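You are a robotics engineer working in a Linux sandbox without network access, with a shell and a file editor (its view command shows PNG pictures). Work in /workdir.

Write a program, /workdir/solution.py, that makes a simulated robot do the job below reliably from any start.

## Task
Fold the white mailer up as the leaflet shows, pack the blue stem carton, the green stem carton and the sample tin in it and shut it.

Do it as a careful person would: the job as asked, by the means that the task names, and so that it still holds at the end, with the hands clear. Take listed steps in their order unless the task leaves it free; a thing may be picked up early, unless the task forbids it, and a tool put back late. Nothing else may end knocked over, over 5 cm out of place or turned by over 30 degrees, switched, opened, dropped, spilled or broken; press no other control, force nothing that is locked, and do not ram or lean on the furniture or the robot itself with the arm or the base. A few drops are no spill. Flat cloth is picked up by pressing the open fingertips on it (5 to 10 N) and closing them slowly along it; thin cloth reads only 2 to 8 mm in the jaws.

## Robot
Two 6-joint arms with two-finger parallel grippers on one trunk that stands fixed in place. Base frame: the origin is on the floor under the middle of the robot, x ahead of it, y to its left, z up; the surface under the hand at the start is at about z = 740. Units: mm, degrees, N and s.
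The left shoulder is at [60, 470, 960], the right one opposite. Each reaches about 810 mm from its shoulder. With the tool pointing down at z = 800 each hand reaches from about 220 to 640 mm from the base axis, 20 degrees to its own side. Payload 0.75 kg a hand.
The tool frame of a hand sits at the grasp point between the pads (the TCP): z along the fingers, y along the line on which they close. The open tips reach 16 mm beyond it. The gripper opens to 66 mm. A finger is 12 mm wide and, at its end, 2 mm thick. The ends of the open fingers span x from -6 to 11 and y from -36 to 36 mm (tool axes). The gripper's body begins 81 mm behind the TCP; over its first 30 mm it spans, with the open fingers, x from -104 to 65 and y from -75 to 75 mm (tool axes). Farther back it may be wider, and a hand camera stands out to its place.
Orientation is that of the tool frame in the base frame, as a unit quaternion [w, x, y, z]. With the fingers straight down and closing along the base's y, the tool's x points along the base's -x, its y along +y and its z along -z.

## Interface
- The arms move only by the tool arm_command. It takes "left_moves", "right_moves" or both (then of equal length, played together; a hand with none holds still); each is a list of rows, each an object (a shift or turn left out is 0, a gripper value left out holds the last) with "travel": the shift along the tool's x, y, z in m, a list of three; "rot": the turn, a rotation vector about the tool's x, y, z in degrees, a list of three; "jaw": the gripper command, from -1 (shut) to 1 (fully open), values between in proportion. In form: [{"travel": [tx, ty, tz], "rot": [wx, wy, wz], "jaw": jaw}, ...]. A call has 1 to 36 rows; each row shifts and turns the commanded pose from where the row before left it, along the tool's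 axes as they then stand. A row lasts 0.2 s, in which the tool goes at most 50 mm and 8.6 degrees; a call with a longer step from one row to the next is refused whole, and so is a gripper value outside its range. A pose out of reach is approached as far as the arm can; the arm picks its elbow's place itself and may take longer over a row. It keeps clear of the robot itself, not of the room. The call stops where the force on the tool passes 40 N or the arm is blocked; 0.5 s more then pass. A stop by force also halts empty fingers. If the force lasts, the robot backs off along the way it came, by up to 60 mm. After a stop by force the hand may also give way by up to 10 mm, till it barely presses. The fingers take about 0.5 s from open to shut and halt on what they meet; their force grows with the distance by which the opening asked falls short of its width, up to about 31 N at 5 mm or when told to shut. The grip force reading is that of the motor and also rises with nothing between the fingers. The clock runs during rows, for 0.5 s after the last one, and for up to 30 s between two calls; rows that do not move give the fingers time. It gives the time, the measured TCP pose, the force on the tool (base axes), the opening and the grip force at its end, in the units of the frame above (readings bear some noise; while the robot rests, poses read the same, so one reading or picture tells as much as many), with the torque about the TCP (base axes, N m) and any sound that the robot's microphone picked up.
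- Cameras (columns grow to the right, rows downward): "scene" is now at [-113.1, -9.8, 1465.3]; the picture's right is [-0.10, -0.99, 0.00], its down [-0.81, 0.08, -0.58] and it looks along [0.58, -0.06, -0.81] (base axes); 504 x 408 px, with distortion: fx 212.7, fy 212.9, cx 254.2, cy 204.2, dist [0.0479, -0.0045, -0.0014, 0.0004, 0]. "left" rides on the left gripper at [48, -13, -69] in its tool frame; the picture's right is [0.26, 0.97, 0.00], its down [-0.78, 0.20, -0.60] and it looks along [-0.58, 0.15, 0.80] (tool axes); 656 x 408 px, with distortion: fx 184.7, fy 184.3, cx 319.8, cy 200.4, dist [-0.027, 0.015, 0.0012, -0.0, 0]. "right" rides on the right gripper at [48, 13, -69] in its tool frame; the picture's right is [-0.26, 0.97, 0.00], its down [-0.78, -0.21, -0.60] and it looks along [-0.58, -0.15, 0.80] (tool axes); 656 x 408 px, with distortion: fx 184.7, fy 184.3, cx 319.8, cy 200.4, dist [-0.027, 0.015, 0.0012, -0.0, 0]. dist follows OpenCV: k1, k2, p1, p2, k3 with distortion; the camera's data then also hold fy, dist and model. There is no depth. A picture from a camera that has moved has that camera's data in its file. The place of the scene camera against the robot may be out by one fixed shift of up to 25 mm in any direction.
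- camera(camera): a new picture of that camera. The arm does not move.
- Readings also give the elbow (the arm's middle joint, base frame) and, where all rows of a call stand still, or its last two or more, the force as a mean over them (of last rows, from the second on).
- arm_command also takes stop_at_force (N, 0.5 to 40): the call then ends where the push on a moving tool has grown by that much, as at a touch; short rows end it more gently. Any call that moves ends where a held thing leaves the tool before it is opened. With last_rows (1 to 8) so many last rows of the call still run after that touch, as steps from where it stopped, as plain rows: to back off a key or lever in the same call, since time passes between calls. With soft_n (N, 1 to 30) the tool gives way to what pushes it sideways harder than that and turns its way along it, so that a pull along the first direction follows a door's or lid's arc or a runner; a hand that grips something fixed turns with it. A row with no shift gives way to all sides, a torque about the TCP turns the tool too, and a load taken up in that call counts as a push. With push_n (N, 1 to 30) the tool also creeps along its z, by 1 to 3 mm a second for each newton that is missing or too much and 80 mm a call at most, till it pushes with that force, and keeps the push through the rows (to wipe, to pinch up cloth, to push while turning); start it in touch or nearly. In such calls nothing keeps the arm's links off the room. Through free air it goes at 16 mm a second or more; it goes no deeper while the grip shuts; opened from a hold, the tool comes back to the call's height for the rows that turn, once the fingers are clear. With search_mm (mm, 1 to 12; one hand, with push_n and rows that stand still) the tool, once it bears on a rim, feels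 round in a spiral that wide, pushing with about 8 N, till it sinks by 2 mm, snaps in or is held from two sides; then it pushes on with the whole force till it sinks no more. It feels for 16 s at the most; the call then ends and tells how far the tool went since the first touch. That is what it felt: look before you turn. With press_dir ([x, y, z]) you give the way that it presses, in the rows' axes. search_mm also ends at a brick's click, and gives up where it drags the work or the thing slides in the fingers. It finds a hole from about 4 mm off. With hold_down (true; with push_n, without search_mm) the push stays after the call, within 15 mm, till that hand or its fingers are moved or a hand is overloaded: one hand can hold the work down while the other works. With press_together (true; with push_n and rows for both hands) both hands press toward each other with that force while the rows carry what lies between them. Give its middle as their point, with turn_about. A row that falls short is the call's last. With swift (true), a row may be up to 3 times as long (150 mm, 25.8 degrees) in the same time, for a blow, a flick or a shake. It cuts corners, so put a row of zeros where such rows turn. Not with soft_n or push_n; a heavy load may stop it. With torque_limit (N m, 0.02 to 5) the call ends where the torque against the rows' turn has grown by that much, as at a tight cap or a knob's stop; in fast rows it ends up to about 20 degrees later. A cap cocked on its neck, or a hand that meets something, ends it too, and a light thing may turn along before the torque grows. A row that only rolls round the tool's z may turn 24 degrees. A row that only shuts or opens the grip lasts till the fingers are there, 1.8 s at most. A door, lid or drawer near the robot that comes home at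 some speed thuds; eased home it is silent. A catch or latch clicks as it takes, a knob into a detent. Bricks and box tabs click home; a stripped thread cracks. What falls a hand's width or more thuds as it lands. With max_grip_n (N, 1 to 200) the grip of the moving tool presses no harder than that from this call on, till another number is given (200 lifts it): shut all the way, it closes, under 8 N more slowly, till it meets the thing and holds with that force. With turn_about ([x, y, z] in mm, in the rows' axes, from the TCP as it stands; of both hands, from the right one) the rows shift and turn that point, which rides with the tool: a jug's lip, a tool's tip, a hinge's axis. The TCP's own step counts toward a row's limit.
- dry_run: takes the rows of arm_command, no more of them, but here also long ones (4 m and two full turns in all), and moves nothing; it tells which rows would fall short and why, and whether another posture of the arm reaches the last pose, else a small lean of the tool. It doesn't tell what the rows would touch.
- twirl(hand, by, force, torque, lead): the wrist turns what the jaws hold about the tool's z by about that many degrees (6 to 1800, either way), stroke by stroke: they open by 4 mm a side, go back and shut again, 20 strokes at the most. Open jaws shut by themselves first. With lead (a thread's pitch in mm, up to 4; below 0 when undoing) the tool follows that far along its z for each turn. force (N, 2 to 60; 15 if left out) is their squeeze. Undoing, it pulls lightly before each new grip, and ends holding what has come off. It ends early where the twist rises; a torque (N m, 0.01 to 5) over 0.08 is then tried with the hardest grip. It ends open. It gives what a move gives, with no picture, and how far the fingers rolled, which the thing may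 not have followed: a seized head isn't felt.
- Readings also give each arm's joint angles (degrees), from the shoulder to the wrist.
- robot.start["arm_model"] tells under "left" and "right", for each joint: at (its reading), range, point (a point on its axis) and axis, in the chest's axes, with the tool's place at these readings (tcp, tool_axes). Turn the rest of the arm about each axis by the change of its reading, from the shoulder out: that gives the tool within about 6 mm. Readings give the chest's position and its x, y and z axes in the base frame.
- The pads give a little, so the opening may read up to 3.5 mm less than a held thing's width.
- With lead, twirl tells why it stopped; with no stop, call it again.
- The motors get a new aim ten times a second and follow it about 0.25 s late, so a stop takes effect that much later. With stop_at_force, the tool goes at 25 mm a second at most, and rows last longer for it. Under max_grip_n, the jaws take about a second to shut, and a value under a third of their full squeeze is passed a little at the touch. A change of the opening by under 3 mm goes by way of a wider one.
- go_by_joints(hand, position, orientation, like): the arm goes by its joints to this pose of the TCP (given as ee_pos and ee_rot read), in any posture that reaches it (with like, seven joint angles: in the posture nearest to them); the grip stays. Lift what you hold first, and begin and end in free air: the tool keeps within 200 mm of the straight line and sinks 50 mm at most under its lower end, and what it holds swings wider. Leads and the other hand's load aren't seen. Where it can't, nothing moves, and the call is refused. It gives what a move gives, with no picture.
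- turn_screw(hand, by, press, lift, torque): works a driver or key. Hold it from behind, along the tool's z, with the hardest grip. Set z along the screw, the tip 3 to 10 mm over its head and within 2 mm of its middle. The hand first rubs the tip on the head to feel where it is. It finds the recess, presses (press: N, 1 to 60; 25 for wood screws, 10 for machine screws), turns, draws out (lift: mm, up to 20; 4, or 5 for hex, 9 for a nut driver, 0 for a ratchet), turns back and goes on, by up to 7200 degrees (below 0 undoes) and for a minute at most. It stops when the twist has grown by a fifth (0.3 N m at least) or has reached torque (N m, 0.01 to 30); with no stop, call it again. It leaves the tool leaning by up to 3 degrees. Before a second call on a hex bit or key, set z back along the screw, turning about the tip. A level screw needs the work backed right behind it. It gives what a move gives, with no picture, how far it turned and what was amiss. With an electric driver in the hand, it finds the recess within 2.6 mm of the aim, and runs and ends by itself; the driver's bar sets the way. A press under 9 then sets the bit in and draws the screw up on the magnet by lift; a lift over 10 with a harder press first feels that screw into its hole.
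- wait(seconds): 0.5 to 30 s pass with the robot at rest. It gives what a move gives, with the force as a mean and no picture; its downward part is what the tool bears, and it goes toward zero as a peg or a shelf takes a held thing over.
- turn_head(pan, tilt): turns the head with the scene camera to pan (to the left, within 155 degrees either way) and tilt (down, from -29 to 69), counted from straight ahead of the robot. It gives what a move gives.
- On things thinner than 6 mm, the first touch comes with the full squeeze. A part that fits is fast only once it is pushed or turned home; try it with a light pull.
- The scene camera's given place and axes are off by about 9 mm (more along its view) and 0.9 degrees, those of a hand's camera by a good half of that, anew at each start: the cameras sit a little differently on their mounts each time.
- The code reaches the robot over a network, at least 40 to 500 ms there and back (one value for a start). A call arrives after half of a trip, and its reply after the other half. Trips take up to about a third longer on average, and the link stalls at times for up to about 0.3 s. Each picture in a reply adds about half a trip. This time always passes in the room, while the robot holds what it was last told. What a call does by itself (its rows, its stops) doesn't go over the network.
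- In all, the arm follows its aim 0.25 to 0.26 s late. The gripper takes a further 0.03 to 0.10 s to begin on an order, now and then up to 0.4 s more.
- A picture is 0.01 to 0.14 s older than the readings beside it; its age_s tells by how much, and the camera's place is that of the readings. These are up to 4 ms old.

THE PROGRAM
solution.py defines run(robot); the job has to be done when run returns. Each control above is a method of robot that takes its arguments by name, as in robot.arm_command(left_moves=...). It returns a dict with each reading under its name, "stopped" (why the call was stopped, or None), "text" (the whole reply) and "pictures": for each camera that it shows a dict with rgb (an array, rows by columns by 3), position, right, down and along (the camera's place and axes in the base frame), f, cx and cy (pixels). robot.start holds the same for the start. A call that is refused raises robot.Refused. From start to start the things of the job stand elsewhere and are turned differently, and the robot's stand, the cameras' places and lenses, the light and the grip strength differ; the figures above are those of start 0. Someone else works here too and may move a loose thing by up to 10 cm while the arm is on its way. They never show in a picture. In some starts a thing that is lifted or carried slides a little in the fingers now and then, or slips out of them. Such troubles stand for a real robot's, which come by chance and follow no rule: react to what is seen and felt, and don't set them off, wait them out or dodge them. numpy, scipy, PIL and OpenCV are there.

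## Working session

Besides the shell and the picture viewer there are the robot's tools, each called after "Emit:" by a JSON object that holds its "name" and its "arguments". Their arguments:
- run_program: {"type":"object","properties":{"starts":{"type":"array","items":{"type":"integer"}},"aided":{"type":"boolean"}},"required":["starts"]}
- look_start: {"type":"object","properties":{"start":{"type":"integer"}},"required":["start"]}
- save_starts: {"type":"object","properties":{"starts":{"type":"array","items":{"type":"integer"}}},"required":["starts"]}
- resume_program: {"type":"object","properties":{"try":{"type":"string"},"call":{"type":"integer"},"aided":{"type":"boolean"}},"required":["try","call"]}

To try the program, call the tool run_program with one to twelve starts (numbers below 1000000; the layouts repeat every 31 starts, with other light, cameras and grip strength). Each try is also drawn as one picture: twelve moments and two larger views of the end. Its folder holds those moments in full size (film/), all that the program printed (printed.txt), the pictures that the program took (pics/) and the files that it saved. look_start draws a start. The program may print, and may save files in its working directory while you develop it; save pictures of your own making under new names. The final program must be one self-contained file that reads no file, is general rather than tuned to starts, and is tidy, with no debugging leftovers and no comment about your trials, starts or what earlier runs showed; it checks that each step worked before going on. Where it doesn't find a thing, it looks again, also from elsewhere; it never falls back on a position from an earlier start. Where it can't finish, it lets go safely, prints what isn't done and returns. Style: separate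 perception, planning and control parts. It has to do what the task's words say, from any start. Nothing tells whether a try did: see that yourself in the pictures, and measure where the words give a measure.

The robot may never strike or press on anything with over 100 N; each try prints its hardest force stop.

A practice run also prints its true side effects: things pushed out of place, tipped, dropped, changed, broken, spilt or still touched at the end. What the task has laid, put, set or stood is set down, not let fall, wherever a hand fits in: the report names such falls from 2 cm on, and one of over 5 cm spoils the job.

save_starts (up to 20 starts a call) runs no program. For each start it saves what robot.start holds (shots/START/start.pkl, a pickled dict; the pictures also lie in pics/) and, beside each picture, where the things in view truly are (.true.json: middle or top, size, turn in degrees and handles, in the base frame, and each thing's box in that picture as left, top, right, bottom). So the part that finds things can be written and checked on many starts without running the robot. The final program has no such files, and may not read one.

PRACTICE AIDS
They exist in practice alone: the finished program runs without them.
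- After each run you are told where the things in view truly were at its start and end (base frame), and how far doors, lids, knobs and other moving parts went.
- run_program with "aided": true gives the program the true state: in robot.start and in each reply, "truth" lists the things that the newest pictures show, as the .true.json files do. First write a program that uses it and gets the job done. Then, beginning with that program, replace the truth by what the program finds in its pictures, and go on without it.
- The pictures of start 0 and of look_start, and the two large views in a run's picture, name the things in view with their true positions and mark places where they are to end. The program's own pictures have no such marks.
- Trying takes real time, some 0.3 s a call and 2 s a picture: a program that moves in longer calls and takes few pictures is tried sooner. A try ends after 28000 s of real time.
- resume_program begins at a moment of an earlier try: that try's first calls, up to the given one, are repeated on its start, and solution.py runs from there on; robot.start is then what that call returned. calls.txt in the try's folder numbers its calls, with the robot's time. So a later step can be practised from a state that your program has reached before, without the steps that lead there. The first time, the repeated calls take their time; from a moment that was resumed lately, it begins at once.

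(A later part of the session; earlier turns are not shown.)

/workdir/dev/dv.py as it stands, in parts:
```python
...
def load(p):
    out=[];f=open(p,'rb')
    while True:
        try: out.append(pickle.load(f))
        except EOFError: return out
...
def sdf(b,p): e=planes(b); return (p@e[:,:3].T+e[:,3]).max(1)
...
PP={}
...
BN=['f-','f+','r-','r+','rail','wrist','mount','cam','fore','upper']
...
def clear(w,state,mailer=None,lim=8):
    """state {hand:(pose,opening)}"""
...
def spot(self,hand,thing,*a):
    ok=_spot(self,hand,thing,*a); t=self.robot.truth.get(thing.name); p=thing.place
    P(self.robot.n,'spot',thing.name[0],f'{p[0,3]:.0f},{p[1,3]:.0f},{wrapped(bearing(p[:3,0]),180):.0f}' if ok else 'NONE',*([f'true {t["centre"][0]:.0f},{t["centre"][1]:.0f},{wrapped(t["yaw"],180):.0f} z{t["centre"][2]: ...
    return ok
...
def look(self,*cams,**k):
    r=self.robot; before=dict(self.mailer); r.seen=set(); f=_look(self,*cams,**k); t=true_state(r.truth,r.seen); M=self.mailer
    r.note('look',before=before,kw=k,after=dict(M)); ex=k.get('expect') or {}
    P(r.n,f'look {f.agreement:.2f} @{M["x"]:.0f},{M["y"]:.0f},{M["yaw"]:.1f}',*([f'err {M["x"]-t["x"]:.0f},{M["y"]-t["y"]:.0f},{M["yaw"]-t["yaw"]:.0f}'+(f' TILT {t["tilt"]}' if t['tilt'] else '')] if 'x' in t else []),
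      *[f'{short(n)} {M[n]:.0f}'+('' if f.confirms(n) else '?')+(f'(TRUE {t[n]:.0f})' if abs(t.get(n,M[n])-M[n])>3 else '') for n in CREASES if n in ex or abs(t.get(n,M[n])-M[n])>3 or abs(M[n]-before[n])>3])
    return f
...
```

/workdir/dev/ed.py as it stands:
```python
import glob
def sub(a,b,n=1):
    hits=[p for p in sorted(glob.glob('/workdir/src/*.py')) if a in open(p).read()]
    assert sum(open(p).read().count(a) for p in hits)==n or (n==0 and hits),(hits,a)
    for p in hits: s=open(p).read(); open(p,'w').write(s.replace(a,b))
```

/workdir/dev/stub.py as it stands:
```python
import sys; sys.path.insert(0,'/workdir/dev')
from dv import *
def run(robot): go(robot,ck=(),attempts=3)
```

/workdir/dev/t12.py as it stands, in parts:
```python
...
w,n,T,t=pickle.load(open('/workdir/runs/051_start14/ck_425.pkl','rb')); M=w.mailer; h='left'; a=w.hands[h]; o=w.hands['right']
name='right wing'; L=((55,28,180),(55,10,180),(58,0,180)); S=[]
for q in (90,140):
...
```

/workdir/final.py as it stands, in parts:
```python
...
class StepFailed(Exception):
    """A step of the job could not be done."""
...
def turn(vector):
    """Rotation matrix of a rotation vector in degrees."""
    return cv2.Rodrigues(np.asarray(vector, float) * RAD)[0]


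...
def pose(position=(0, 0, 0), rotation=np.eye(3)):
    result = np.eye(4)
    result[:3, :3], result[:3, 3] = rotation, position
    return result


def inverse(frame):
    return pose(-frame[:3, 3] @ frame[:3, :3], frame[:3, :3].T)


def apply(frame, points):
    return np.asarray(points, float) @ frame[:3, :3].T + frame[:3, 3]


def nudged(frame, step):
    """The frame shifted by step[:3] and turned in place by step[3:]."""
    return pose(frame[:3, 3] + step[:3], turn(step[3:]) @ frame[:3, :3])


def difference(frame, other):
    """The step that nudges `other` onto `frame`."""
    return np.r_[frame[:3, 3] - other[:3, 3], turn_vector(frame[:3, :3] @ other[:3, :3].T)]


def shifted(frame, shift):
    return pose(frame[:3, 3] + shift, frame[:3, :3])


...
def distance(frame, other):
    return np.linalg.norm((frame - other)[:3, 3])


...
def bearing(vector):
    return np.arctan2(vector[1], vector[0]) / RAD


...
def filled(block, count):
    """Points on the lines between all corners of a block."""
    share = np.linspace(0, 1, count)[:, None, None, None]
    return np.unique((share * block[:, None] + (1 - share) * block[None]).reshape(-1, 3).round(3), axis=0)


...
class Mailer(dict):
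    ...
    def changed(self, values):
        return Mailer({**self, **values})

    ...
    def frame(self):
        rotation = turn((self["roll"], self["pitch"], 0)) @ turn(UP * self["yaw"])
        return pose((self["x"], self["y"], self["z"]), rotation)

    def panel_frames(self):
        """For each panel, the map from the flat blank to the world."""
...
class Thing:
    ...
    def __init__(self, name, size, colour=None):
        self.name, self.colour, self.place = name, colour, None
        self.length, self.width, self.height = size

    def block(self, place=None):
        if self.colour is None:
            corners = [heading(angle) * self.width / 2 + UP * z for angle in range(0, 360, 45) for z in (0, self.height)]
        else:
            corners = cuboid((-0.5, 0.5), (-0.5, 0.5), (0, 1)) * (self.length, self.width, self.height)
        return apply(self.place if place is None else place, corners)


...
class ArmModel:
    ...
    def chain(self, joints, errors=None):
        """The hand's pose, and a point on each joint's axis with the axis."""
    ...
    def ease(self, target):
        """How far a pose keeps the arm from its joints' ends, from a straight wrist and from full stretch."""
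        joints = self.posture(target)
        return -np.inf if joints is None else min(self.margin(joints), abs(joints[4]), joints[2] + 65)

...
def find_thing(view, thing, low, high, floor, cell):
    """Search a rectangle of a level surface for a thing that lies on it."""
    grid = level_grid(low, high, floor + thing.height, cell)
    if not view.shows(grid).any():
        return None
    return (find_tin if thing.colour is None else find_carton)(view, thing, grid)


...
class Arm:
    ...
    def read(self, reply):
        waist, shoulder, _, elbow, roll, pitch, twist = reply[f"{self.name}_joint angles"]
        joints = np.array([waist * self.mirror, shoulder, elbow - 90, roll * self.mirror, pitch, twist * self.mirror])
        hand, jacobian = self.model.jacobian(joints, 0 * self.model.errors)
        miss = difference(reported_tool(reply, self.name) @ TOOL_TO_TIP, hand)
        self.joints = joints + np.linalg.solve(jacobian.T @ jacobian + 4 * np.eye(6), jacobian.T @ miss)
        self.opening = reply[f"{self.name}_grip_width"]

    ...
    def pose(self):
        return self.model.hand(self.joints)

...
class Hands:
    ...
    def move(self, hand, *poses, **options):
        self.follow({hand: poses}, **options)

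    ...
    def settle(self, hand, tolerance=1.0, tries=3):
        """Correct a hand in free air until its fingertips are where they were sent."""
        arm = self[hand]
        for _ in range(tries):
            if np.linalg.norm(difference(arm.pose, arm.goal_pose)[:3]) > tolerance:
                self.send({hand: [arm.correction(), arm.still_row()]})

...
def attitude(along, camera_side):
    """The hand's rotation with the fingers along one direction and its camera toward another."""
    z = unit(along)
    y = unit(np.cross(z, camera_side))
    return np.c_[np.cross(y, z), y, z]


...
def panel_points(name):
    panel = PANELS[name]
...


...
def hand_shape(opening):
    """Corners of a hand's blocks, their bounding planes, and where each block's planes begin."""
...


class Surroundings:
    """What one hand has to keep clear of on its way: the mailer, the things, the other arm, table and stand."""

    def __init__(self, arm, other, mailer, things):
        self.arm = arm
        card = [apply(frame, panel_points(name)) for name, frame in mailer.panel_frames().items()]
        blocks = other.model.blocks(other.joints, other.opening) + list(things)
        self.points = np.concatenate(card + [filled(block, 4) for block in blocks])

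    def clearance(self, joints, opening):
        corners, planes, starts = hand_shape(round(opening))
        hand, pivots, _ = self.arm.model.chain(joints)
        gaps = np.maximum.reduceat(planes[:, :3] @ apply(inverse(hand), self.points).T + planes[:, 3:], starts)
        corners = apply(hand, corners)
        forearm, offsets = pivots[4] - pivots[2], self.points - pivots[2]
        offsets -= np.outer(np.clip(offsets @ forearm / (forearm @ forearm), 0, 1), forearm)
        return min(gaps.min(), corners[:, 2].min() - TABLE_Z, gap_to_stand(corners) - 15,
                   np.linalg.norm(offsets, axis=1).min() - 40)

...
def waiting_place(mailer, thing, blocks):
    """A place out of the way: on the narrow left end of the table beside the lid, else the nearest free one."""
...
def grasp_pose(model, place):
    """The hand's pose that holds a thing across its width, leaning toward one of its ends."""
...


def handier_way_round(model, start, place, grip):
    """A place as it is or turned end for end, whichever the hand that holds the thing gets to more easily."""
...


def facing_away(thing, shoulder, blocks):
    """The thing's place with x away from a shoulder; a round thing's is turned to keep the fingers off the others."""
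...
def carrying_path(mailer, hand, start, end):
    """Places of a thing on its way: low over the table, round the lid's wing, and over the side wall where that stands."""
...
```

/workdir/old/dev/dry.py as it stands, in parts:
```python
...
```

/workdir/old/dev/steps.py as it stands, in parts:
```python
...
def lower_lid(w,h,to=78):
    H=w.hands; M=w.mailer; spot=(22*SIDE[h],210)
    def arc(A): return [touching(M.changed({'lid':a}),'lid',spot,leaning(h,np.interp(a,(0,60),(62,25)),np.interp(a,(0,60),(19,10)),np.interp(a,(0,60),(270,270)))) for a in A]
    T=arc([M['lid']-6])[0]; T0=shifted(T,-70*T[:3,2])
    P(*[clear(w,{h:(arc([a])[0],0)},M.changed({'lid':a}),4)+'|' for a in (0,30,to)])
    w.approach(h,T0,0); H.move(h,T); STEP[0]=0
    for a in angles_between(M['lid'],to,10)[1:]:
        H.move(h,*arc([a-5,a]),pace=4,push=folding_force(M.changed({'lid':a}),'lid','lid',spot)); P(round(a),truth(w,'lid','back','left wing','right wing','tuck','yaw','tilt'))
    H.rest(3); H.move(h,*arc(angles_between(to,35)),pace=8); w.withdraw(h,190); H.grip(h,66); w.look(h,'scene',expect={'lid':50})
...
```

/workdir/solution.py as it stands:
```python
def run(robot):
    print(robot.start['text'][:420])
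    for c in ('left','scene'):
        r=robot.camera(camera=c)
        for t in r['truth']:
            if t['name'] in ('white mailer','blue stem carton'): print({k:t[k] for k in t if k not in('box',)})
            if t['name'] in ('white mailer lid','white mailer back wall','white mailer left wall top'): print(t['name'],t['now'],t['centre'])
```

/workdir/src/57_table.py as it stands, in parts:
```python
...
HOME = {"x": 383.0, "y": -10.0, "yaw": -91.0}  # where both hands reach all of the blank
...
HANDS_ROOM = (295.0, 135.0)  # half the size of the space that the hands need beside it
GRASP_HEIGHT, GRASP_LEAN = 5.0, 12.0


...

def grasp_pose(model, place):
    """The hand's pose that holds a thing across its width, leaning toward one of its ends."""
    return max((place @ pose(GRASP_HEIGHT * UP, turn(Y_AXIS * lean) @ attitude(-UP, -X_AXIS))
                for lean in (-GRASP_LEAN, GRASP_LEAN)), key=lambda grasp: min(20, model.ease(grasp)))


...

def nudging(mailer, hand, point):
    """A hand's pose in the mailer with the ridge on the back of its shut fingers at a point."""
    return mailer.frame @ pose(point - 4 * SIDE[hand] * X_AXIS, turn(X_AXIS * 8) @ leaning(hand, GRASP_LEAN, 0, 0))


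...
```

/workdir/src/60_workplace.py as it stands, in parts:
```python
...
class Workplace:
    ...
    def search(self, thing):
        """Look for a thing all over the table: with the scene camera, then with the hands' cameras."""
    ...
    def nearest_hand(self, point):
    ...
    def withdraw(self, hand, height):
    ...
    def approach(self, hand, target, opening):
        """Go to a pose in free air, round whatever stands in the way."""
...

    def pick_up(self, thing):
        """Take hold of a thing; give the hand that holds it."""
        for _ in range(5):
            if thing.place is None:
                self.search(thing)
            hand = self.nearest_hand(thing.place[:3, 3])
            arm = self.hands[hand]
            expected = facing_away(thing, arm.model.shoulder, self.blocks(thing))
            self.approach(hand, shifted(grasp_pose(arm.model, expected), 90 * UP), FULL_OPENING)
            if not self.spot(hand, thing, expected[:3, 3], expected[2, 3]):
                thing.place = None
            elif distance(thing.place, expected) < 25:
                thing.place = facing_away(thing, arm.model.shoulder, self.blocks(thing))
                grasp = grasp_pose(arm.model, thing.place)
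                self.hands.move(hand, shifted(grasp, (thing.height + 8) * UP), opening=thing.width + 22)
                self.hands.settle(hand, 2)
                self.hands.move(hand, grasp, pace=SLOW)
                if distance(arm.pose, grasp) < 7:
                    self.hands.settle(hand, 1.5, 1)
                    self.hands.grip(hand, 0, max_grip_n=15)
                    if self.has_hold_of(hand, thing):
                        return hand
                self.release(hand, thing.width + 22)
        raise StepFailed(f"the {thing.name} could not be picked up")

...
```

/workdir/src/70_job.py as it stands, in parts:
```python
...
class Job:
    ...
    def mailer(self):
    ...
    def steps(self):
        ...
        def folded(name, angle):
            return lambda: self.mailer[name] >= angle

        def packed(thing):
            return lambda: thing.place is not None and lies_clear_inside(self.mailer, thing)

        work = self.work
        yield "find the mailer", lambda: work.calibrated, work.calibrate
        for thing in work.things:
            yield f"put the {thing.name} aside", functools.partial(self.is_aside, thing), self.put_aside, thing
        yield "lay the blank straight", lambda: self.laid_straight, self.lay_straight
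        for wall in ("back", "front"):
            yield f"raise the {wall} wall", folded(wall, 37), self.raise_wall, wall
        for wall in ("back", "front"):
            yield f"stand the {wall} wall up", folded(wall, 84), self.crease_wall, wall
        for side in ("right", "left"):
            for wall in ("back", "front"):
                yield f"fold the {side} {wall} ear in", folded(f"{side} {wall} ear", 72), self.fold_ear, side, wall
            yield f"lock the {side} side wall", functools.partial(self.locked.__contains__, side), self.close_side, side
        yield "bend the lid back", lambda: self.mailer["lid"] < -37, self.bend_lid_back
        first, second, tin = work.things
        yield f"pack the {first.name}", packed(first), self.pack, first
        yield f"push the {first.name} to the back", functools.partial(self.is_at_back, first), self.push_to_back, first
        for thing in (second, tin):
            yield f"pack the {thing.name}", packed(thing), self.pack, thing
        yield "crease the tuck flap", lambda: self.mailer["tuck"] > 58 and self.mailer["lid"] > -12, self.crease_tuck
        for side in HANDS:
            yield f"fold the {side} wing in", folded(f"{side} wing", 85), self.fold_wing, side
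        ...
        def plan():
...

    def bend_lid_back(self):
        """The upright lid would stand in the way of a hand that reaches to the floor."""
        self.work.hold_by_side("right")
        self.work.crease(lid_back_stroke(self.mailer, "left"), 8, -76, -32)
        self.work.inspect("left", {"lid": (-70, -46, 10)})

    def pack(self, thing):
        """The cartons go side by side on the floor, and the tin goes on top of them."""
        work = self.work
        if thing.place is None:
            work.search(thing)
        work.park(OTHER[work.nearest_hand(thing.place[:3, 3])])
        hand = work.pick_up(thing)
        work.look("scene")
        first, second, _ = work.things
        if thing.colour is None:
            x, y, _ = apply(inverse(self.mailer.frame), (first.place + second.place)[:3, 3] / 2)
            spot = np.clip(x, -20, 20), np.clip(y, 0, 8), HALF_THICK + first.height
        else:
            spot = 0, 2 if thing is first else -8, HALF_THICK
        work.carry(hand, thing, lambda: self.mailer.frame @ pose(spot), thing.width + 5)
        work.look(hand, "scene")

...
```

```bash
cd /workdir; cp dev/stub.py solution.py; cat src/10_card.py | sed -n 1,95p; cat dev/dry.py
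```

```text
# ======================================================================
# Models: the mailer
# ======================================================================
# The mailer's frame lies in the middle of its floor: x to the right, y toward
# the lid, z up.  Outlines and creases are given on the flat blank.

HALF_THICK = 1.5
FLOOR_X, FLOOR_Y, WALL = 88.3, 54.0, 63.0
EAR_X, INNER_X, LID_X = 84.8, 81.6, 77.0
LID_LENGTH, TUCK_LENGTH, INNER_LENGTH = 105.3, 57.0, 61.8
CREASE_STRENGTH = 1.8  # N mm of torque for each mm of a crease
SETTING_TIME = 4.0  # seconds for which a fold is held to take
SIDE = {"left": -1, "right": 1}


class Panel:
    """A rigid panel that turns about its crease with its parent; 90 is folded."""

    def __init__(self, parent, pivot, axis, outline):
        self.parent = parent
        self.pivot, self.axis = np.r_[pivot, 0.0], np.r_[axis, 0.0]
        outline = np.array(outline, float)
        anticlockwise = cv2.contourArea(outline.astype(np.float32), True) > 0
        self.outline = outline if anticlockwise else outline[::-1]
        hull = cv2.convexHull(self.outline.astype(np.float32))[:, 0].astype(float)
        self.normals = unit(np.roll(hull, -1, 0) - hull)[:, ::-1] * (1, -1)
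        self.offsets = (self.normals * hull).sum(1)

    def outside_by(self, points):
        return (points[..., :2] @ self.normals.T - self.offsets).max(-1)


def build_panels():
    def both_halves(half):
        return half + [(-x, y) for x, y in reversed(half)]

    lid_y = FLOOR_Y + WALL
    tuck_y = lid_y + LID_LENGTH
    panels = {
        "floor": Panel(None, (0, 0), (0, 0), both_halves([(FLOOR_X, -FLOOR_Y), (FLOOR_X, FLOOR_Y)])),
        "front": Panel("floor", (0, -FLOOR_Y), (-1, 0), both_halves(
            [(3.5, -107), (8.5, -111), (10.5, -117), (EAR_X, -117), (EAR_X, -FLOOR_Y)])),
        "back": Panel("floor", (0, FLOOR_Y), (1, 0), both_halves([(EAR_X, FLOOR_Y), (EAR_X, lid_y)])),
        "lid": Panel("back", (0, lid_y), (1, 0), both_halves([(LID_X, lid_y), (LID_X, tuck_y)])),
        "tuck": Panel("lid", (0, tuck_y), (1, 0), both_halves(
            [(73, tuck_y), (72.3, 262), (65.6, 273.6), (55, 279.2)])),
    }
    ear = [(EAR_X, 57.2), (131, 57.2), (135.1, 61), (135.1, 99.2), (110, 113.7), (EAR_X, 115.3)]
    wing = [(LID_X, 119), (88, 121.7), (100, 127.9), (111, 137.1), (122, 150.3), (131.2, 164),
            (131.2, 196.8), (LID_X, 215.4)]
    strips = [("outer", "floor", FLOOR_X, 55.6, 151.5, 55.6), ("top", "outer", 151.5, 51.8, 158.2, 51.6),
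              ("inner", "top", 158.2, 51.6, 220.0, 48.7)]
    for side, sign in SIDE.items():
        axis = (0, -sign)
        for wall, way in (("front", -1), ("back", 1)):
            panels[f"{side} {wall} ear"] = Panel(wall, (sign * EAR_X, 0), axis, np.multiply(ear, (sign, way)))
        panels[f"{side} wing"] = Panel("lid", (sign * LID_X, 0), axis, np.multiply(wing, (sign, 1)))
        for name, parent, x0, y0, x1, y1 in strips:
            outline = np.multiply([(x0, -y0), (x1, -y1), (x1, y1), (x0, y0)], (sign, 1))
            parent = parent if parent == "floor" else f"{side} {parent}"
            panels[f"{side} {name}"] = Panel(parent, (sign * x0, 0), axis, outline)
    return panels


PANELS = build_panels()
SLOTS = [np.array([(-2.3, -11.2), (-2.3, 11.2), (2.3, 11.2), (2.3, -11.2)]) + (x, y)
         for x in (-81.9, 81.9) for y in (-28.4, 28.4)]
PLACE = ("x", "y", "z", "roll", "pitch", "yaw")
CREASES = tuple(PANELS)[1:]
FREEDOMS = PLACE + CREASES


class Mailer(dict):
    """Where the mailer lies and how far each of its creases is folded."""

    def __init__(self, values=()):
        super().__init__(dict.fromkeys(FREEDOMS, 0.0), z=TABLE_Z + HALF_THICK)
        self.update(values)

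    def changed(self, values):
        return Mailer({**self, **values})

    @property
    def frame(self):
        rotation = turn((self["roll"], self["pitch"], 0)) @ turn(UP * self["yaw"])
        return pose((self["x"], self["y"], self["z"]), rotation)

    def panel_frames(self):
        """For each panel, the map from the flat blank to the world."""
        frames = {"floor": self.frame}
        for name in CREASES:
            panel = PANELS[name]
            rotation = turn(panel.axis * self[name])
            frames[name] = frames[panel.parent] @ pose(panel.pivot - rotation @ panel.pivot, rotation)
        return frames
"""kinematic dry run of the job: dry.py START [dx dy dyaw]"""
import sys,os,json; sys.path.insert(0,'/workdir/dev'); os.makedirs('/tmp/dry',exist_ok=True); os.chdir('/tmp/dry')
import dv; from dv import *
CHECK=os.environ.get('CHECK','').split(',')
def send(self,rows,**o):
    self.robot.n+=(len(next(iter(rows.values())))+35)//36
    for h,r in rows.items():
        self[h].joints=self[h].goal.copy()
        for x,_ in r:
            if 'jaw' in x: self[h].opening=(x['jaw']+1)*33
    st=[(f.name,f.lineno) for f in traceback.extract_stack() if '70_' in f.filename or '60_' in f.filename]
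    if any(n=='lock_side' for n,_ in st): self.clicks+=1
    if any(n in CHECK for n,_ in st):
        c=clear(W,{h:(self[h].pose,self[h].opening if not any(n=='carry' for n,_ in st) else 36) for h in rows},None,3)
        if c: P('     ',st[-1],c)
sol.Hands.send=send; sol.Hands.rest=lambda s,t=0:None; sol.Workplace.view=lambda *a,**k:None
def look(w,*a,expect=None):
    w.robot.n+=len(a); w.mailer=w.mailer.changed({k:v[1] for k,v in (expect or {}).items()})
    if traceback.extract_stack()[-2].name=='slide_home' and 'motion' in sys._getframe(1).f_locals:
        n=next_slide(w.mailer,w.blocks()); w.mailer=w.mailer.changed({k:w.mailer[k]+.75*(n[k]-w.mailer[k]) for k in HOME}); P('  slid',{k:w.mailer[k] for k in HOME},[round(gap_to_blank(w.mailer,b)) for b in w.blocks()])
    return type('F',(),dict(confirms=lambda s,n:True,agreement=1))()
sol.Workplace.look=look; sol.Workplace.has_hold_of=lambda *a:True
def spot(w,h,thing,around,floor):
    if thing.place is None: thing.place=sys._getframe(1).f_locals['place']
    if sys._getframe(1).f_code.co_name=='push_to_back': thing.place=w.mailer.frame@pose((0,35,1.5))
    return True
sol.Workplace.spot=spot
class R: start={}; Refused=KeyError
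W=pickle.load(open('/workdir/runs/009_start14/ck_67.pkl','rb'))[0]
T=json.load(open(f'/workdir/shots/{sys.argv[1]}/pics/000_scene.true.json')); T=T if isinstance(T,list) else T.get('things',T); d={t['name']:t for t in T}
W.things=things_to_pack(); W.holds=dict.fromkeys(HANDS); W.hands.clicks=0
for a in W.hands.arms.values(): a.restart(); a.in_step=True
for t in W.things: t.place=pose((*d[t.name]['centre'][:2],740),turn(UP*d[t.name]['yaw']))
m=d['white mailer']; W.mailer=Mailer({'x':m['centre'][0],'y':m['centre'][1],'yaw':m['yaw']})
for k,v in zip(HOME,sys.argv[2:]): HOME[k]+=float(v)
job=object.__new__(Job); job.work=W; job.hands=W.hands; job.locked=set(); job.lid_pressed=job.laid_straight=False; W.calibrated=True; job.troubles=(); W.robot=W.hands.robot=Log(R,67); sol.print=P
dv.begin=lambda *a:(job,None); SAVED=[]; dv.save=lambda j,l:SAVED.append((l,snap(j)))
def snap(j):
    r=j.work.robot; j.work.robot=j.hands.robot=None; b=pickle.dumps(j); j.work.robot=j.hands.robot=r; return b
go(R,until=os.environ.get("UNTIL"))
if __name__=="__main__": print(open("out.txt").read())
```

```bash
cd /workdir/dev; cat > t31.py <<'E'
from dv import *
import itertools
job=pickle.load(open(sorted(glob.glob('/workdir/runs/065_start40/ck_4*.pkl'))[0],'rb'))[0]; w=job.work
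base=w.mailer.changed({'back':90,'tuck':0,'left wing':0,'right wing':0}); blue,green,tin=w.things
def gap(T,M,op,thing=None,place=None):
    pts=np.concatenate([apply(f,PP[n]) for n,f in M.panel_frames().items()])
    c,pl,st=hand_shape(op); g=np.maximum.reduceat(pl[:,:3]@apply(inverse(T),pts).T+pl[:,3:],st).min(1)-1.5
    if thing: g=np.r_[g,sdf(thing.block(place),pts).min()-1.5]
    return round(g.min()),(BN[:8]+['thing'])[g.argmin()]
def test(hand,thing,start,M,spot):
    model=w.hands[hand].model; thing.place=start; start=facing_away(thing,model.shoulder,[])
    G=grasp_pose(model,start); grip=inverse(start)@G; end=handier_way_round(model,start,M.frame@pose(spot),grip)
    path=[start]+carrying_path(M,hand,start,end); out=[gap(G,M,56)]; e=99
    for a,b in zip(path,path[1:]):
        ps=[nudged(a@grip,difference(b@grip,a@grip)*s) for s in np.linspace(0,1,9)]
        out.append(min(gap(p,M,34,thing,p@inverse(grip)) for p in ps)); e=min([e]+[model.ease(p) for p in ps])
    return out,round(e)
if __name__=='__main__':
  for hand,thing,start in (('left',blue,waiting_place(base,type('T',(),dict(place=pose((0,200,0)))),[])),('right',green,pose((560,-330,740),turn(UP*30))),('right',tin,pose((600,-250,740)))):
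    print(thing.name,start[:2,3])
    for dx,dy,da,lid in ((0,0,0,-46),(0,0,0,-37),(10,5,5,-46),(15,15,5,-37),(15,15,5,-55),(0,-20,-5,-37),(20,-5,-5,-55)):
        M=base.changed({'x':HOME['x']+dx,'y':HOME['y']+dy,'yaw':HOME['yaw']+da,'lid':lid})
        o,e=test(hand,thing,start,M,(0,2,1.5)); print((dx,dy,da,lid),' '.join(f'{a}{b}' for a,b in o),'ease',e)
E
python3 t31.py
```

```text
blue stem carton [561. 170.]
(0, 0, 0, -46) 0rail 0rail 4rail 3rail 29thing 20thing 12thing ease 14
(0, 0, 0, -37) 10rail 7rail 11rail -3rail 26mount 20thing 12thing ease 14
(10, 5, 5, -46) -1rail -4rail 0rail 4rail 30thing 20thing 12thing ease 14
(15, 15, 5, -37) 2cam -2cam -2cam -3rail 26mount 20thing 12thing ease 14
(15, 15, 5, -55) -12rail -15rail -4cam 11rail 30thing 20thing 12thing ease 14
(0, -20, -5, -37) 4rail 4rail 9rail 3rail 26mount 20thing 12thing ease 14
(20, -5, -5, -55) -10rail -10rail 15rail 15rail 29thing 20thing 12thing ease 14
green stem carton [ 560. -330.]
(0, 0, 0, -46) 119f+ 120rail 120rail 35mount 31rail 20thing 12thing ease 26
(0, 0, 0, -37) 120f+ 125rail 125rail 28mount 28mount 20thing 12thing ease 26
(10, 5, 5, -46) 122rail 122rail 122rail 37mount 31rail 20thing 12thing ease 23
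(15, 15, 5, -37) 129f+ 132rail 132rail 28mount 26mount 20thing 12thing ease 21
(15, 15, 5, -55) 125rail 125rail 125rail 47r+ 31thing 20thing 12thing ease 21
(0, -20, -5, -37) 101f+ 106rail 106rail 24mount 27mount 20thing 12thing ease 25
(20, -5, -5, -55) 99rail 99rail 99rail 38thing 32thing 20thing 12thing ease 25
sample tin [ 600. -250.]
(0, 0, 0, -46) 63f+ 64rail 64rail 19rail 31rail 31rail 12thing ease 16
(0, 0, 0, -37) 66f+ 67rail 67rail 15rail 26mount 28rail 12thing ease 16
(10, 5, 5, -46) 66f+ 70rail 70rail 26rail 31rail 31rail 12thing ease 16
(15, 15, 5, -37) 73f+ 80rail 80rail 23rail 27mount 28rail 12thing ease 16
(15, 15, 5, -55) 74rail 74rail 74rail 31rail 37rail 34r- 12thing ease 16
(0, -20, -5, -37) 46rail 46rail 46rail 7rail 27mount 28rail 12thing ease 16
(20, -5, -5, -55) 44rail 44rail 44rail 22r+ 37rail 34r- 12thing ease 16
```

```bash
cd /workdir/dev && python3 - <<'E'
from ed import sub
import re
sub('''class Surroundings:
    """What one hand''','''def hand_gap(hand, opening, points):
    """How far a hand keeps from the nearest of some points."""
    _, planes, starts = hand_shape(round(opening))
    return np.maximum.reduceat(planes[:, :3] @ apply(inverse(hand), points).T + planes[:, 3:], starts).min()


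def obstacle_points(mailer, blocks):
    card = [apply(frame, panel_points(name)) for name, frame in mailer.panel_frames().items()]
    return np.concatenate(card + [filled(block, 5) for block in blocks])


class Surroundings:
    """What one hand''')
sub('''        card = [apply(frame, panel_points(name)) for name, frame in mailer.panel_frames().items()]
        blocks = other.model.blocks(other.joints, other.opening) + list(things)
        self.points = np.concatenate(card + [filled(block, 4) for block in blocks])
''','''        other_arm = [filled(block, 4) for block in other.model.blocks(other.joints, other.opening)]
        self.points = np.concatenate([obstacle_points(mailer, things)] + other_arm)
''')
sub('''        corners, planes, starts = hand_shape(round(opening))
        hand, pivots, _ = self.arm.model.chain(joints)
        gaps = np.maximum.reduceat(planes[:, :3] @ apply(inverse(hand), self.points).T + planes[:, 3:], starts)
        corners = apply(hand, corners)
''','''        hand, pivots, _ = self.arm.model.chain(joints)
        corners = apply(hand, hand_shape(round(opening))[0])
''')
sub('''min(gaps.min(), corners[:, 2].min()''','''min(hand_gap(hand, opening, self.points), corners[:, 2].min()''')
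sub("filled(block, 5) for block in blocks])\n\n\nclass","filled(block, 8) for block in blocks])\n\n\nclass")

p='/workdir/src/57_table.py'; s=open(p).read()
a=s.index('def grasp_pose'); b=s.index('def nudging')
s=s[:a]+'''def is_behind_lid(mailer, thing):
    """Whether the lid, bent back, would leave a hand no room to pick a thing up."""
    x, y, _ = (inverse(mailer.frame) @ thing.place)[:3, 3]
    return abs(x) < 215 and y > 40


def place_beside(mailer, hand):
    return mailer.frame @ pose((SIDE[hand] * PASSING_X, -25, -HALF_THICK), turn(UP * 90))


def grasp_pose(model, place):
    """The hand's pose that holds a thing across its width, leaning toward one of its ends."""
    return max((place @ pose(GRASP_HEIGHT * UP, turn(Y_AXIS * lean) @ attitude(-UP, -X_AXIS))
                for lean in (-GRASP_LEAN, GRASP_LEAN)), key=lambda grasp: min(20, model.ease(grasp)))


def best_grasp(model, thing, obstacles):
    """A grasp with the camera toward the shoulder; on a round thing, turned as far as it takes to keep clear."""
    outward = (thing.place[:3, 3] - model.shoulder) * (1, 1, 0)
    if not thing.is_round:
        return grasp_pose(model, thing.place @ pose(rotation=turn(UP * 180 * (thing.place[:3, 0] @ outward < 0))))
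    grasps = [grasp_pose(model, pose(thing.place[:3, 3], turn(UP * (bearing(outward) + angle))))
              for angle in (0, 25, -25, 50, -50, 75, -75)]
    return max(grasps, key=lambda grasp: min(20, hand_gap(grasp, FULL_OPENING, obstacles), 3 * model.ease(grasp)))


def handier_way_round(model, start, place, grip):
    """A place as it is or turned end for end, whichever the hand that holds the thing gets to more easily."""
    return max((place, place @ pose(rotation=turn(UP * 180))),
               key=lambda end: min(25, model.ease(end @ grip)) - abs(difference(end, start)[5]) / 20)


def carrying_path(mailer, hand, start, end):
    """Places of a thing on its way: low over the table, leaning away from the lid's wing, and over the side wall."""
    def beside(x, y, z, like, lean=0):
        return pose(apply(mailer.frame, (SIDE[hand] * x, y, z)), turn(SIDE[hand] * lean * mailer.frame[:3, 1]) @ like[:3, :3])

    low, high = 30, WALL + 22
    (x, y, _), (end_x, end_y, _) = ((inverse(mailer.frame) @ place)[:3, 3] * (SIDE[hand], 1, 1) for place in (start, end))
    if mailer[f"{hand} outer"] < 45:
        return [shifted(start, low * UP), shifted(end, low * UP)]
    if abs(x) < FLOOR_X and abs(y) < FLOOR_Y:
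        return [beside(x, y, high, start), beside(end_x, end_y, high, end)]
    path = [shifted(start, low * UP)]
    if y > 0:
        path += [beside(max(x, PASSING_X), y, low, start, 20 * (x < 250)), beside(PASSING_X, -25, low, start, 20)]
    if end_x > FLOOR_X:
        return path + [shifted(end, low * UP)]
    return path + [beside(PASSING_X, -15, low, end), beside(160, 0, high, end), beside(end_x, end_y, high, end)]


'''+s[b:]
s=s.replace('''GRASP_HEIGHT, GRASP_LEAN = 5.0, 12.0
''','''PASSING_X = 185.0  # how far from the mailer's middle things are carried past it
GRASP_HEIGHT, GRASP_LEAN = 5.0, 12.0
''')
open(p,'w').write(s)

sub('''        self.length, self.width, self.height = size

    def block(self, place=None):
        if self.colour is None:''','''        self.length, self.width, self.height = size

    @property
    def is_round(self):
        return self.length == self.width

    def block(self, place=None):
        if self.is_round:''')
sub("find_tin if thing.colour is None else","find_tin if thing.is_round else")
sub("        if thing.colour is None:\n","        if thing.is_round:\n")

p='/workdir/src/60_workplace.py'; s=open(p).read()
a=s.index('    def pick_up')
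s=s[:a]+'''    def grasp_for(self, hand, thing):
        return best_grasp(self.hands[hand].model, thing, obstacle_points(self.mailer, self.blocks(thing)))

    def pick_up(self, thing):
        """Take hold of a thing; give the hand that holds it."""
        for _ in range(ATTEMPTS):
            if thing.place is None:
                self.search(thing)
            expected = thing.place
            hand = self.nearest_hand(expected[:3, 3])
            self.approach(hand, shifted(self.grasp_for(hand, thing), 90 * UP), FULL_OPENING)
            if not self.spot(hand, thing, expected[:3, 3], expected[2, 3]):
                thing.place = None
            elif distance(thing.place, expected) < 25:
                grasp = self.grasp_for(hand, thing)
                self.hands.move(hand, shifted(grasp, (thing.height + 8) * UP), opening=thing.width + 22)
                self.hands.settle(hand, 2)
                self.hands.move(hand, grasp, pace=SLOW)
                if distance(self.hands[hand].pose, grasp) < 7:
                    self.hands.settle(hand, 1.5, 1)
                    self.hands.grip(hand, 0, max_grip_n=15)
                    if self.has_hold_of(hand, thing):
                        thing.place = pose(thing.place[:3, 3], turn(UP * bearing(-grasp[:3, 0])))
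                        return hand
                self.release(hand, thing.width + 22)
        raise StepFailed(f"the {thing.name} could not be picked up")

    def has_hold_of(self, hand, thing):
        return abs(self.hands[hand].opening - thing.width) < 5

    def release(self, hand, opening):
        self.hands.grip(hand, opening, max_grip_n=200)
        self.withdraw(hand, 100)

    def carry(self, hand, thing, plan, opening):
        """Carry the held thing to the place that `plan` gives and set it down; after a mishap, take it back."""
        start, planned, thing.place = thing.place, plan(), None
        grip = inverse(start) @ self.hands[hand].goal_pose
        place = handier_way_round(self.hands[hand].model, start, planned, grip)
        way_back = [shifted(start @ grip, 10 * UP)]
        try:
            for waypoint in carrying_path(self.mailer, hand, start, place):
                self.hands.move(hand, waypoint @ grip, pace=16)
                way_back.insert(0, waypoint @ grip)
                if not self.has_hold_of(hand, thing):
                    self.release(hand, FULL_OPENING)
                    return
            self.look("scene")
            if distance(plan(), planned) > 25:
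                raise StepFailed("the mailer has moved")
            if distance(plan(), planned) > 4:
                above, place = (plan() @ inverse(planned) @ each for each in (way_back[0], place))
                self.hands.move(hand, above)
        except StepFailed:
            self.hands.move(hand, *way_back, pace=16)
            self.set_down(hand, thing, start, grip, thing.width + 20)
            raise
        self.set_down(hand, thing, place, grip, opening)

    def set_down(self, hand, thing, place, grip, opening):
        """Lower the held thing till it bears, let go and see where it lies."""
        self.hands.settle(hand, 1.5, 2)
        self.hands.move(hand, shifted(place @ grip, 7 * UP), pace=10)
        self.hands.move(hand, shifted(place @ grip, -2 * UP), pace=2.5, push=-UP)
        self.release(hand, opening)
        self.hands.grip(hand, FULL_OPENING)
        self.spot(hand, thing, place[:3, 3], place[2, 3])
'''
open(p,'w').write(s)
sub('''        yield "bend the lid back", lambda: self.mailer["lid"] < -37''','''        for thing in work.things:
            yield f"fetch the {thing.name} from behind the lid", functools.partial(self.is_at_hand, thing), self.fetch, thing
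        yield "bend the lid back", lambda: self.mailer["lid"] < -37''')
sub('''    def bend_lid_back(self):''','''    def is_at_hand(self, thing):
        return thing.place is not None and not is_behind_lid(self.mailer, thing)

    def fetch(self, thing):
        work = self.work
        if thing.place is None:
            work.search(thing)
        if not self.is_at_hand(thing):
            hand = work.pick_up(thing)
            place = place_beside(self.mailer, hand)
            work.carry(hand, thing, lambda: place, thing.width + 20)

    def bend_lid_back(self):''')
E
cat > t31.py <<'E'
from dv import *
import itertools
job=pickle.load(open(sorted(glob.glob('/workdir/runs/065_start40/ck_4*.pkl'))[0],'rb'))[0]; w=job.work
base=w.mailer.changed({'back':90,'tuck':0,'left wing':0,'right wing':0}); blue,green,tin=w.things
def gap(T,M,op,thing=None,place=None):
    pts=np.concatenate([apply(f,PP[n]) for n,f in M.panel_frames().items()])
    c,pl,st=hand_shape(op); g=np.maximum.reduceat(pl[:,:3]@apply(inverse(T),pts).T+pl[:,3:],st).min(1)-1.5
    if thing: g=np.r_[g,sdf(thing.block(place),pts).min()-1.5]
    return round(g.min()),(BN[:8]+['thing'])[g.argmin()]
def test(hand,thing,start,M,spot):
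    model=w.hands[hand].model; thing.place=start
    G=best_grasp(model,thing,obstacle_points(M,[])); start=pose(start[:3,3],turn(UP*bearing(-G[:3,0]))); grip=inverse(start)@G; end=handier_way_round(model,start,spot,grip)
    path=[start]+carrying_path(M,hand,start,end)+[end]; out=[gap(G,M,56)]; e=99
    for a,b in zip(path,path[1:]):
        ps=[nudged(a@grip,difference(b@grip,a@grip)*s) for s in np.linspace(0,1,9)]
        out.append(min(gap(p,M,34,thing,p@inverse(grip)) for p in ps[:7])); e=min([e]+[model.ease(p) for p in ps])
    return out,round(max(e,-99))
if __name__=='__main__':
  for hand,thing,start,f in (('left',blue,pose((561,170,740)),1),('left',blue,None,0),('right',green,pose((400,-230,740),turn(UP*30)),0),('right',green,pose((470,-430,740),turn(UP*-30)),0),('right',tin,pose((600,-250,740)),0),('right',tin,pose((560,-170,740)),0),('right',tin,pose((560,-170,740)),1)):
    print(thing.name,start is None or start[:2,3],f)
    for dx,dy,da,lid in ((0,0,0,-46),(15,15,5,-37),(15,15,5,-55),(0,-20,-5,-37),(20,-5,-5,-55)):
        M=base.changed({'x':HOME['x']+dx,'y':HOME['y']+dy,'yaw':HOME['yaw']+da,'lid':lid+46*f})
        o,e=test(hand,thing,place_beside(M,hand) if start is None else start,M,place_beside(M,hand) if f else M.frame@pose((0,2,1.5))); print(' ',(dx,dy,da,lid),' '.join(f'{a}{b}' for a,b in o),'ease',e)
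E
python3 t31.py
```

```text
blue stem carton [561. 170.] 1
  (0, 0, 0, -46) 31cam 30cam 32cam 10rail 36mount 28mount ease 14
  (15, 15, 5, -37) 34cam 34cam 39cam 13rail 35mount 28mount ease 14
  (15, 15, 5, -55) 20cam 17cam 16cam 13rail 35mount 28mount ease 14
  (0, -20, -5, -37) 44cam 44cam 44cam 22rail 37mount 28mount ease 14
  (20, -5, -5, -55) 17rail 16rail 20rail 16rail 38mount 28mount ease 14
blue stem carton True 0
  (0, 0, 0, -46) 28mount 28mount 31thing 26thing 19thing 7r+ ease 15
  (15, 15, 5, -37) 28mount 28mount 31thing 26thing 19thing 6r+ ease 16
  (15, 15, 5, -55) 31rail 31rail 31thing 26thing 19thing 7r+ ease 16
  (0, -20, -5, -37) 28mount 28mount 31thing 26thing 19thing 6r+ ease 11
  (20, -5, -5, -55) 31rail 31rail 31thing 26thing 19thing 7r+ ease 11
green stem carton [ 400. -230.] 0
  (0, 0, 0, -46) 20mount 20mount 37mount 40thing 29thing 26thing 19thing 7r- ease 14
  (15, 15, 5, -37) 37mount 37mount 35mount 26thing 19thing 6r- ease 14
  (15, 15, 5, -55) 44mount 44mount 44thing 26thing 19thing 7r- ease 14
  (0, -20, -5, -37) 0mount 0mount 20mount 32thing 29thing 26thing 19thing 6r- ease 11
  (20, -5, -5, -55) 27mount 27mount 48mount 37thing 29thing 26thing 19thing 7r- ease 12
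green stem carton [ 470. -430.] 0
  (0, 0, 0, -46) 161f+ 172rail 172rail 73r+ 30thing 26thing 19thing 7r- ease 18
  (15, 15, 5, -37) 181f+ 187rail 190rail 76r+ 30thing 26thing 19thing 6r- ease 14
  (15, 15, 5, -55) 181f+ 187rail 190rail 76r+ 30thing 26thing 19thing 7r- ease 14
  (0, -20, -5, -37) 130f+ 140f+ 140rail 62rail 31thing 26thing 19thing 6r- ease 14
  (20, -5, -5, -55) 161f+ 167rail 167rail 73r+ 31thing 26thing 19thing 7r- ease 16
sample tin [ 600. -250.] 0
  (0, 0, 0, -46) 63f+ 64rail 64rail 36r+ 44mount 39r- 19thing 7r- ease 13
  (15, 15, 5, -37) 73f+ 80rail 80rail 37rail 36mount 34rail 19thing 6r- ease 14
  (15, 15, 5, -55) 74rail 74rail 74rail 43r+ 54mount 41r- 19thing 7r- ease 14
  (0, -20, -5, -37) 46rail 46rail 46rail 28r+ 37mount 34rail 19thing 6r- ease 10
  (20, -5, -5, -55) 44rail 44rail 44rail 28r+ 55mount 41r- 19thing 7r- ease 11
sample tin [ 560. -170.] 0
  (0, 0, 0, -46) 7mount 5mount 3mount 48thing 48rail 39r- 19thing 7r- ease 13
  (15, 15, 5, -37) 26mount 22mount 22mount 45mount 49rail 34rail 19thing 6r- ease 13
  (15, 15, 5, -55) 14mount 14mount 22mount 43r+ 50rail 41r- 19thing 7r- ease 13
  (0, -20, -5, -37) 9rail 1cam -2rail 21rail 36mount 34rail 19thing 6r- ease 7
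  (20, -5, -5, -55) -9cam -17rail -14rail 15r+ 47r+ 41r- 19thing 7r- ease 13
sample tin [ 560. -170.] 1
  (0, 0, 0, -46) 23rail 23rail 26rail 21rail 24mount 28mount ease 12
  (15, 15, 5, -37) 19rail 19rail 19rail 21rail 28mount 28mount ease 16
  (15, 15, 5, -55) 23rail 23rail 23rail 27rail 19mount 28mount ease 15
  (0, -20, -5, -37) 37rail 37rail 41rail 21rail 23mount 28mount ease 8
  (20, -5, -5, -55) 20rail 20rail 20rail 32mount 20mount 28mount ease 10
```

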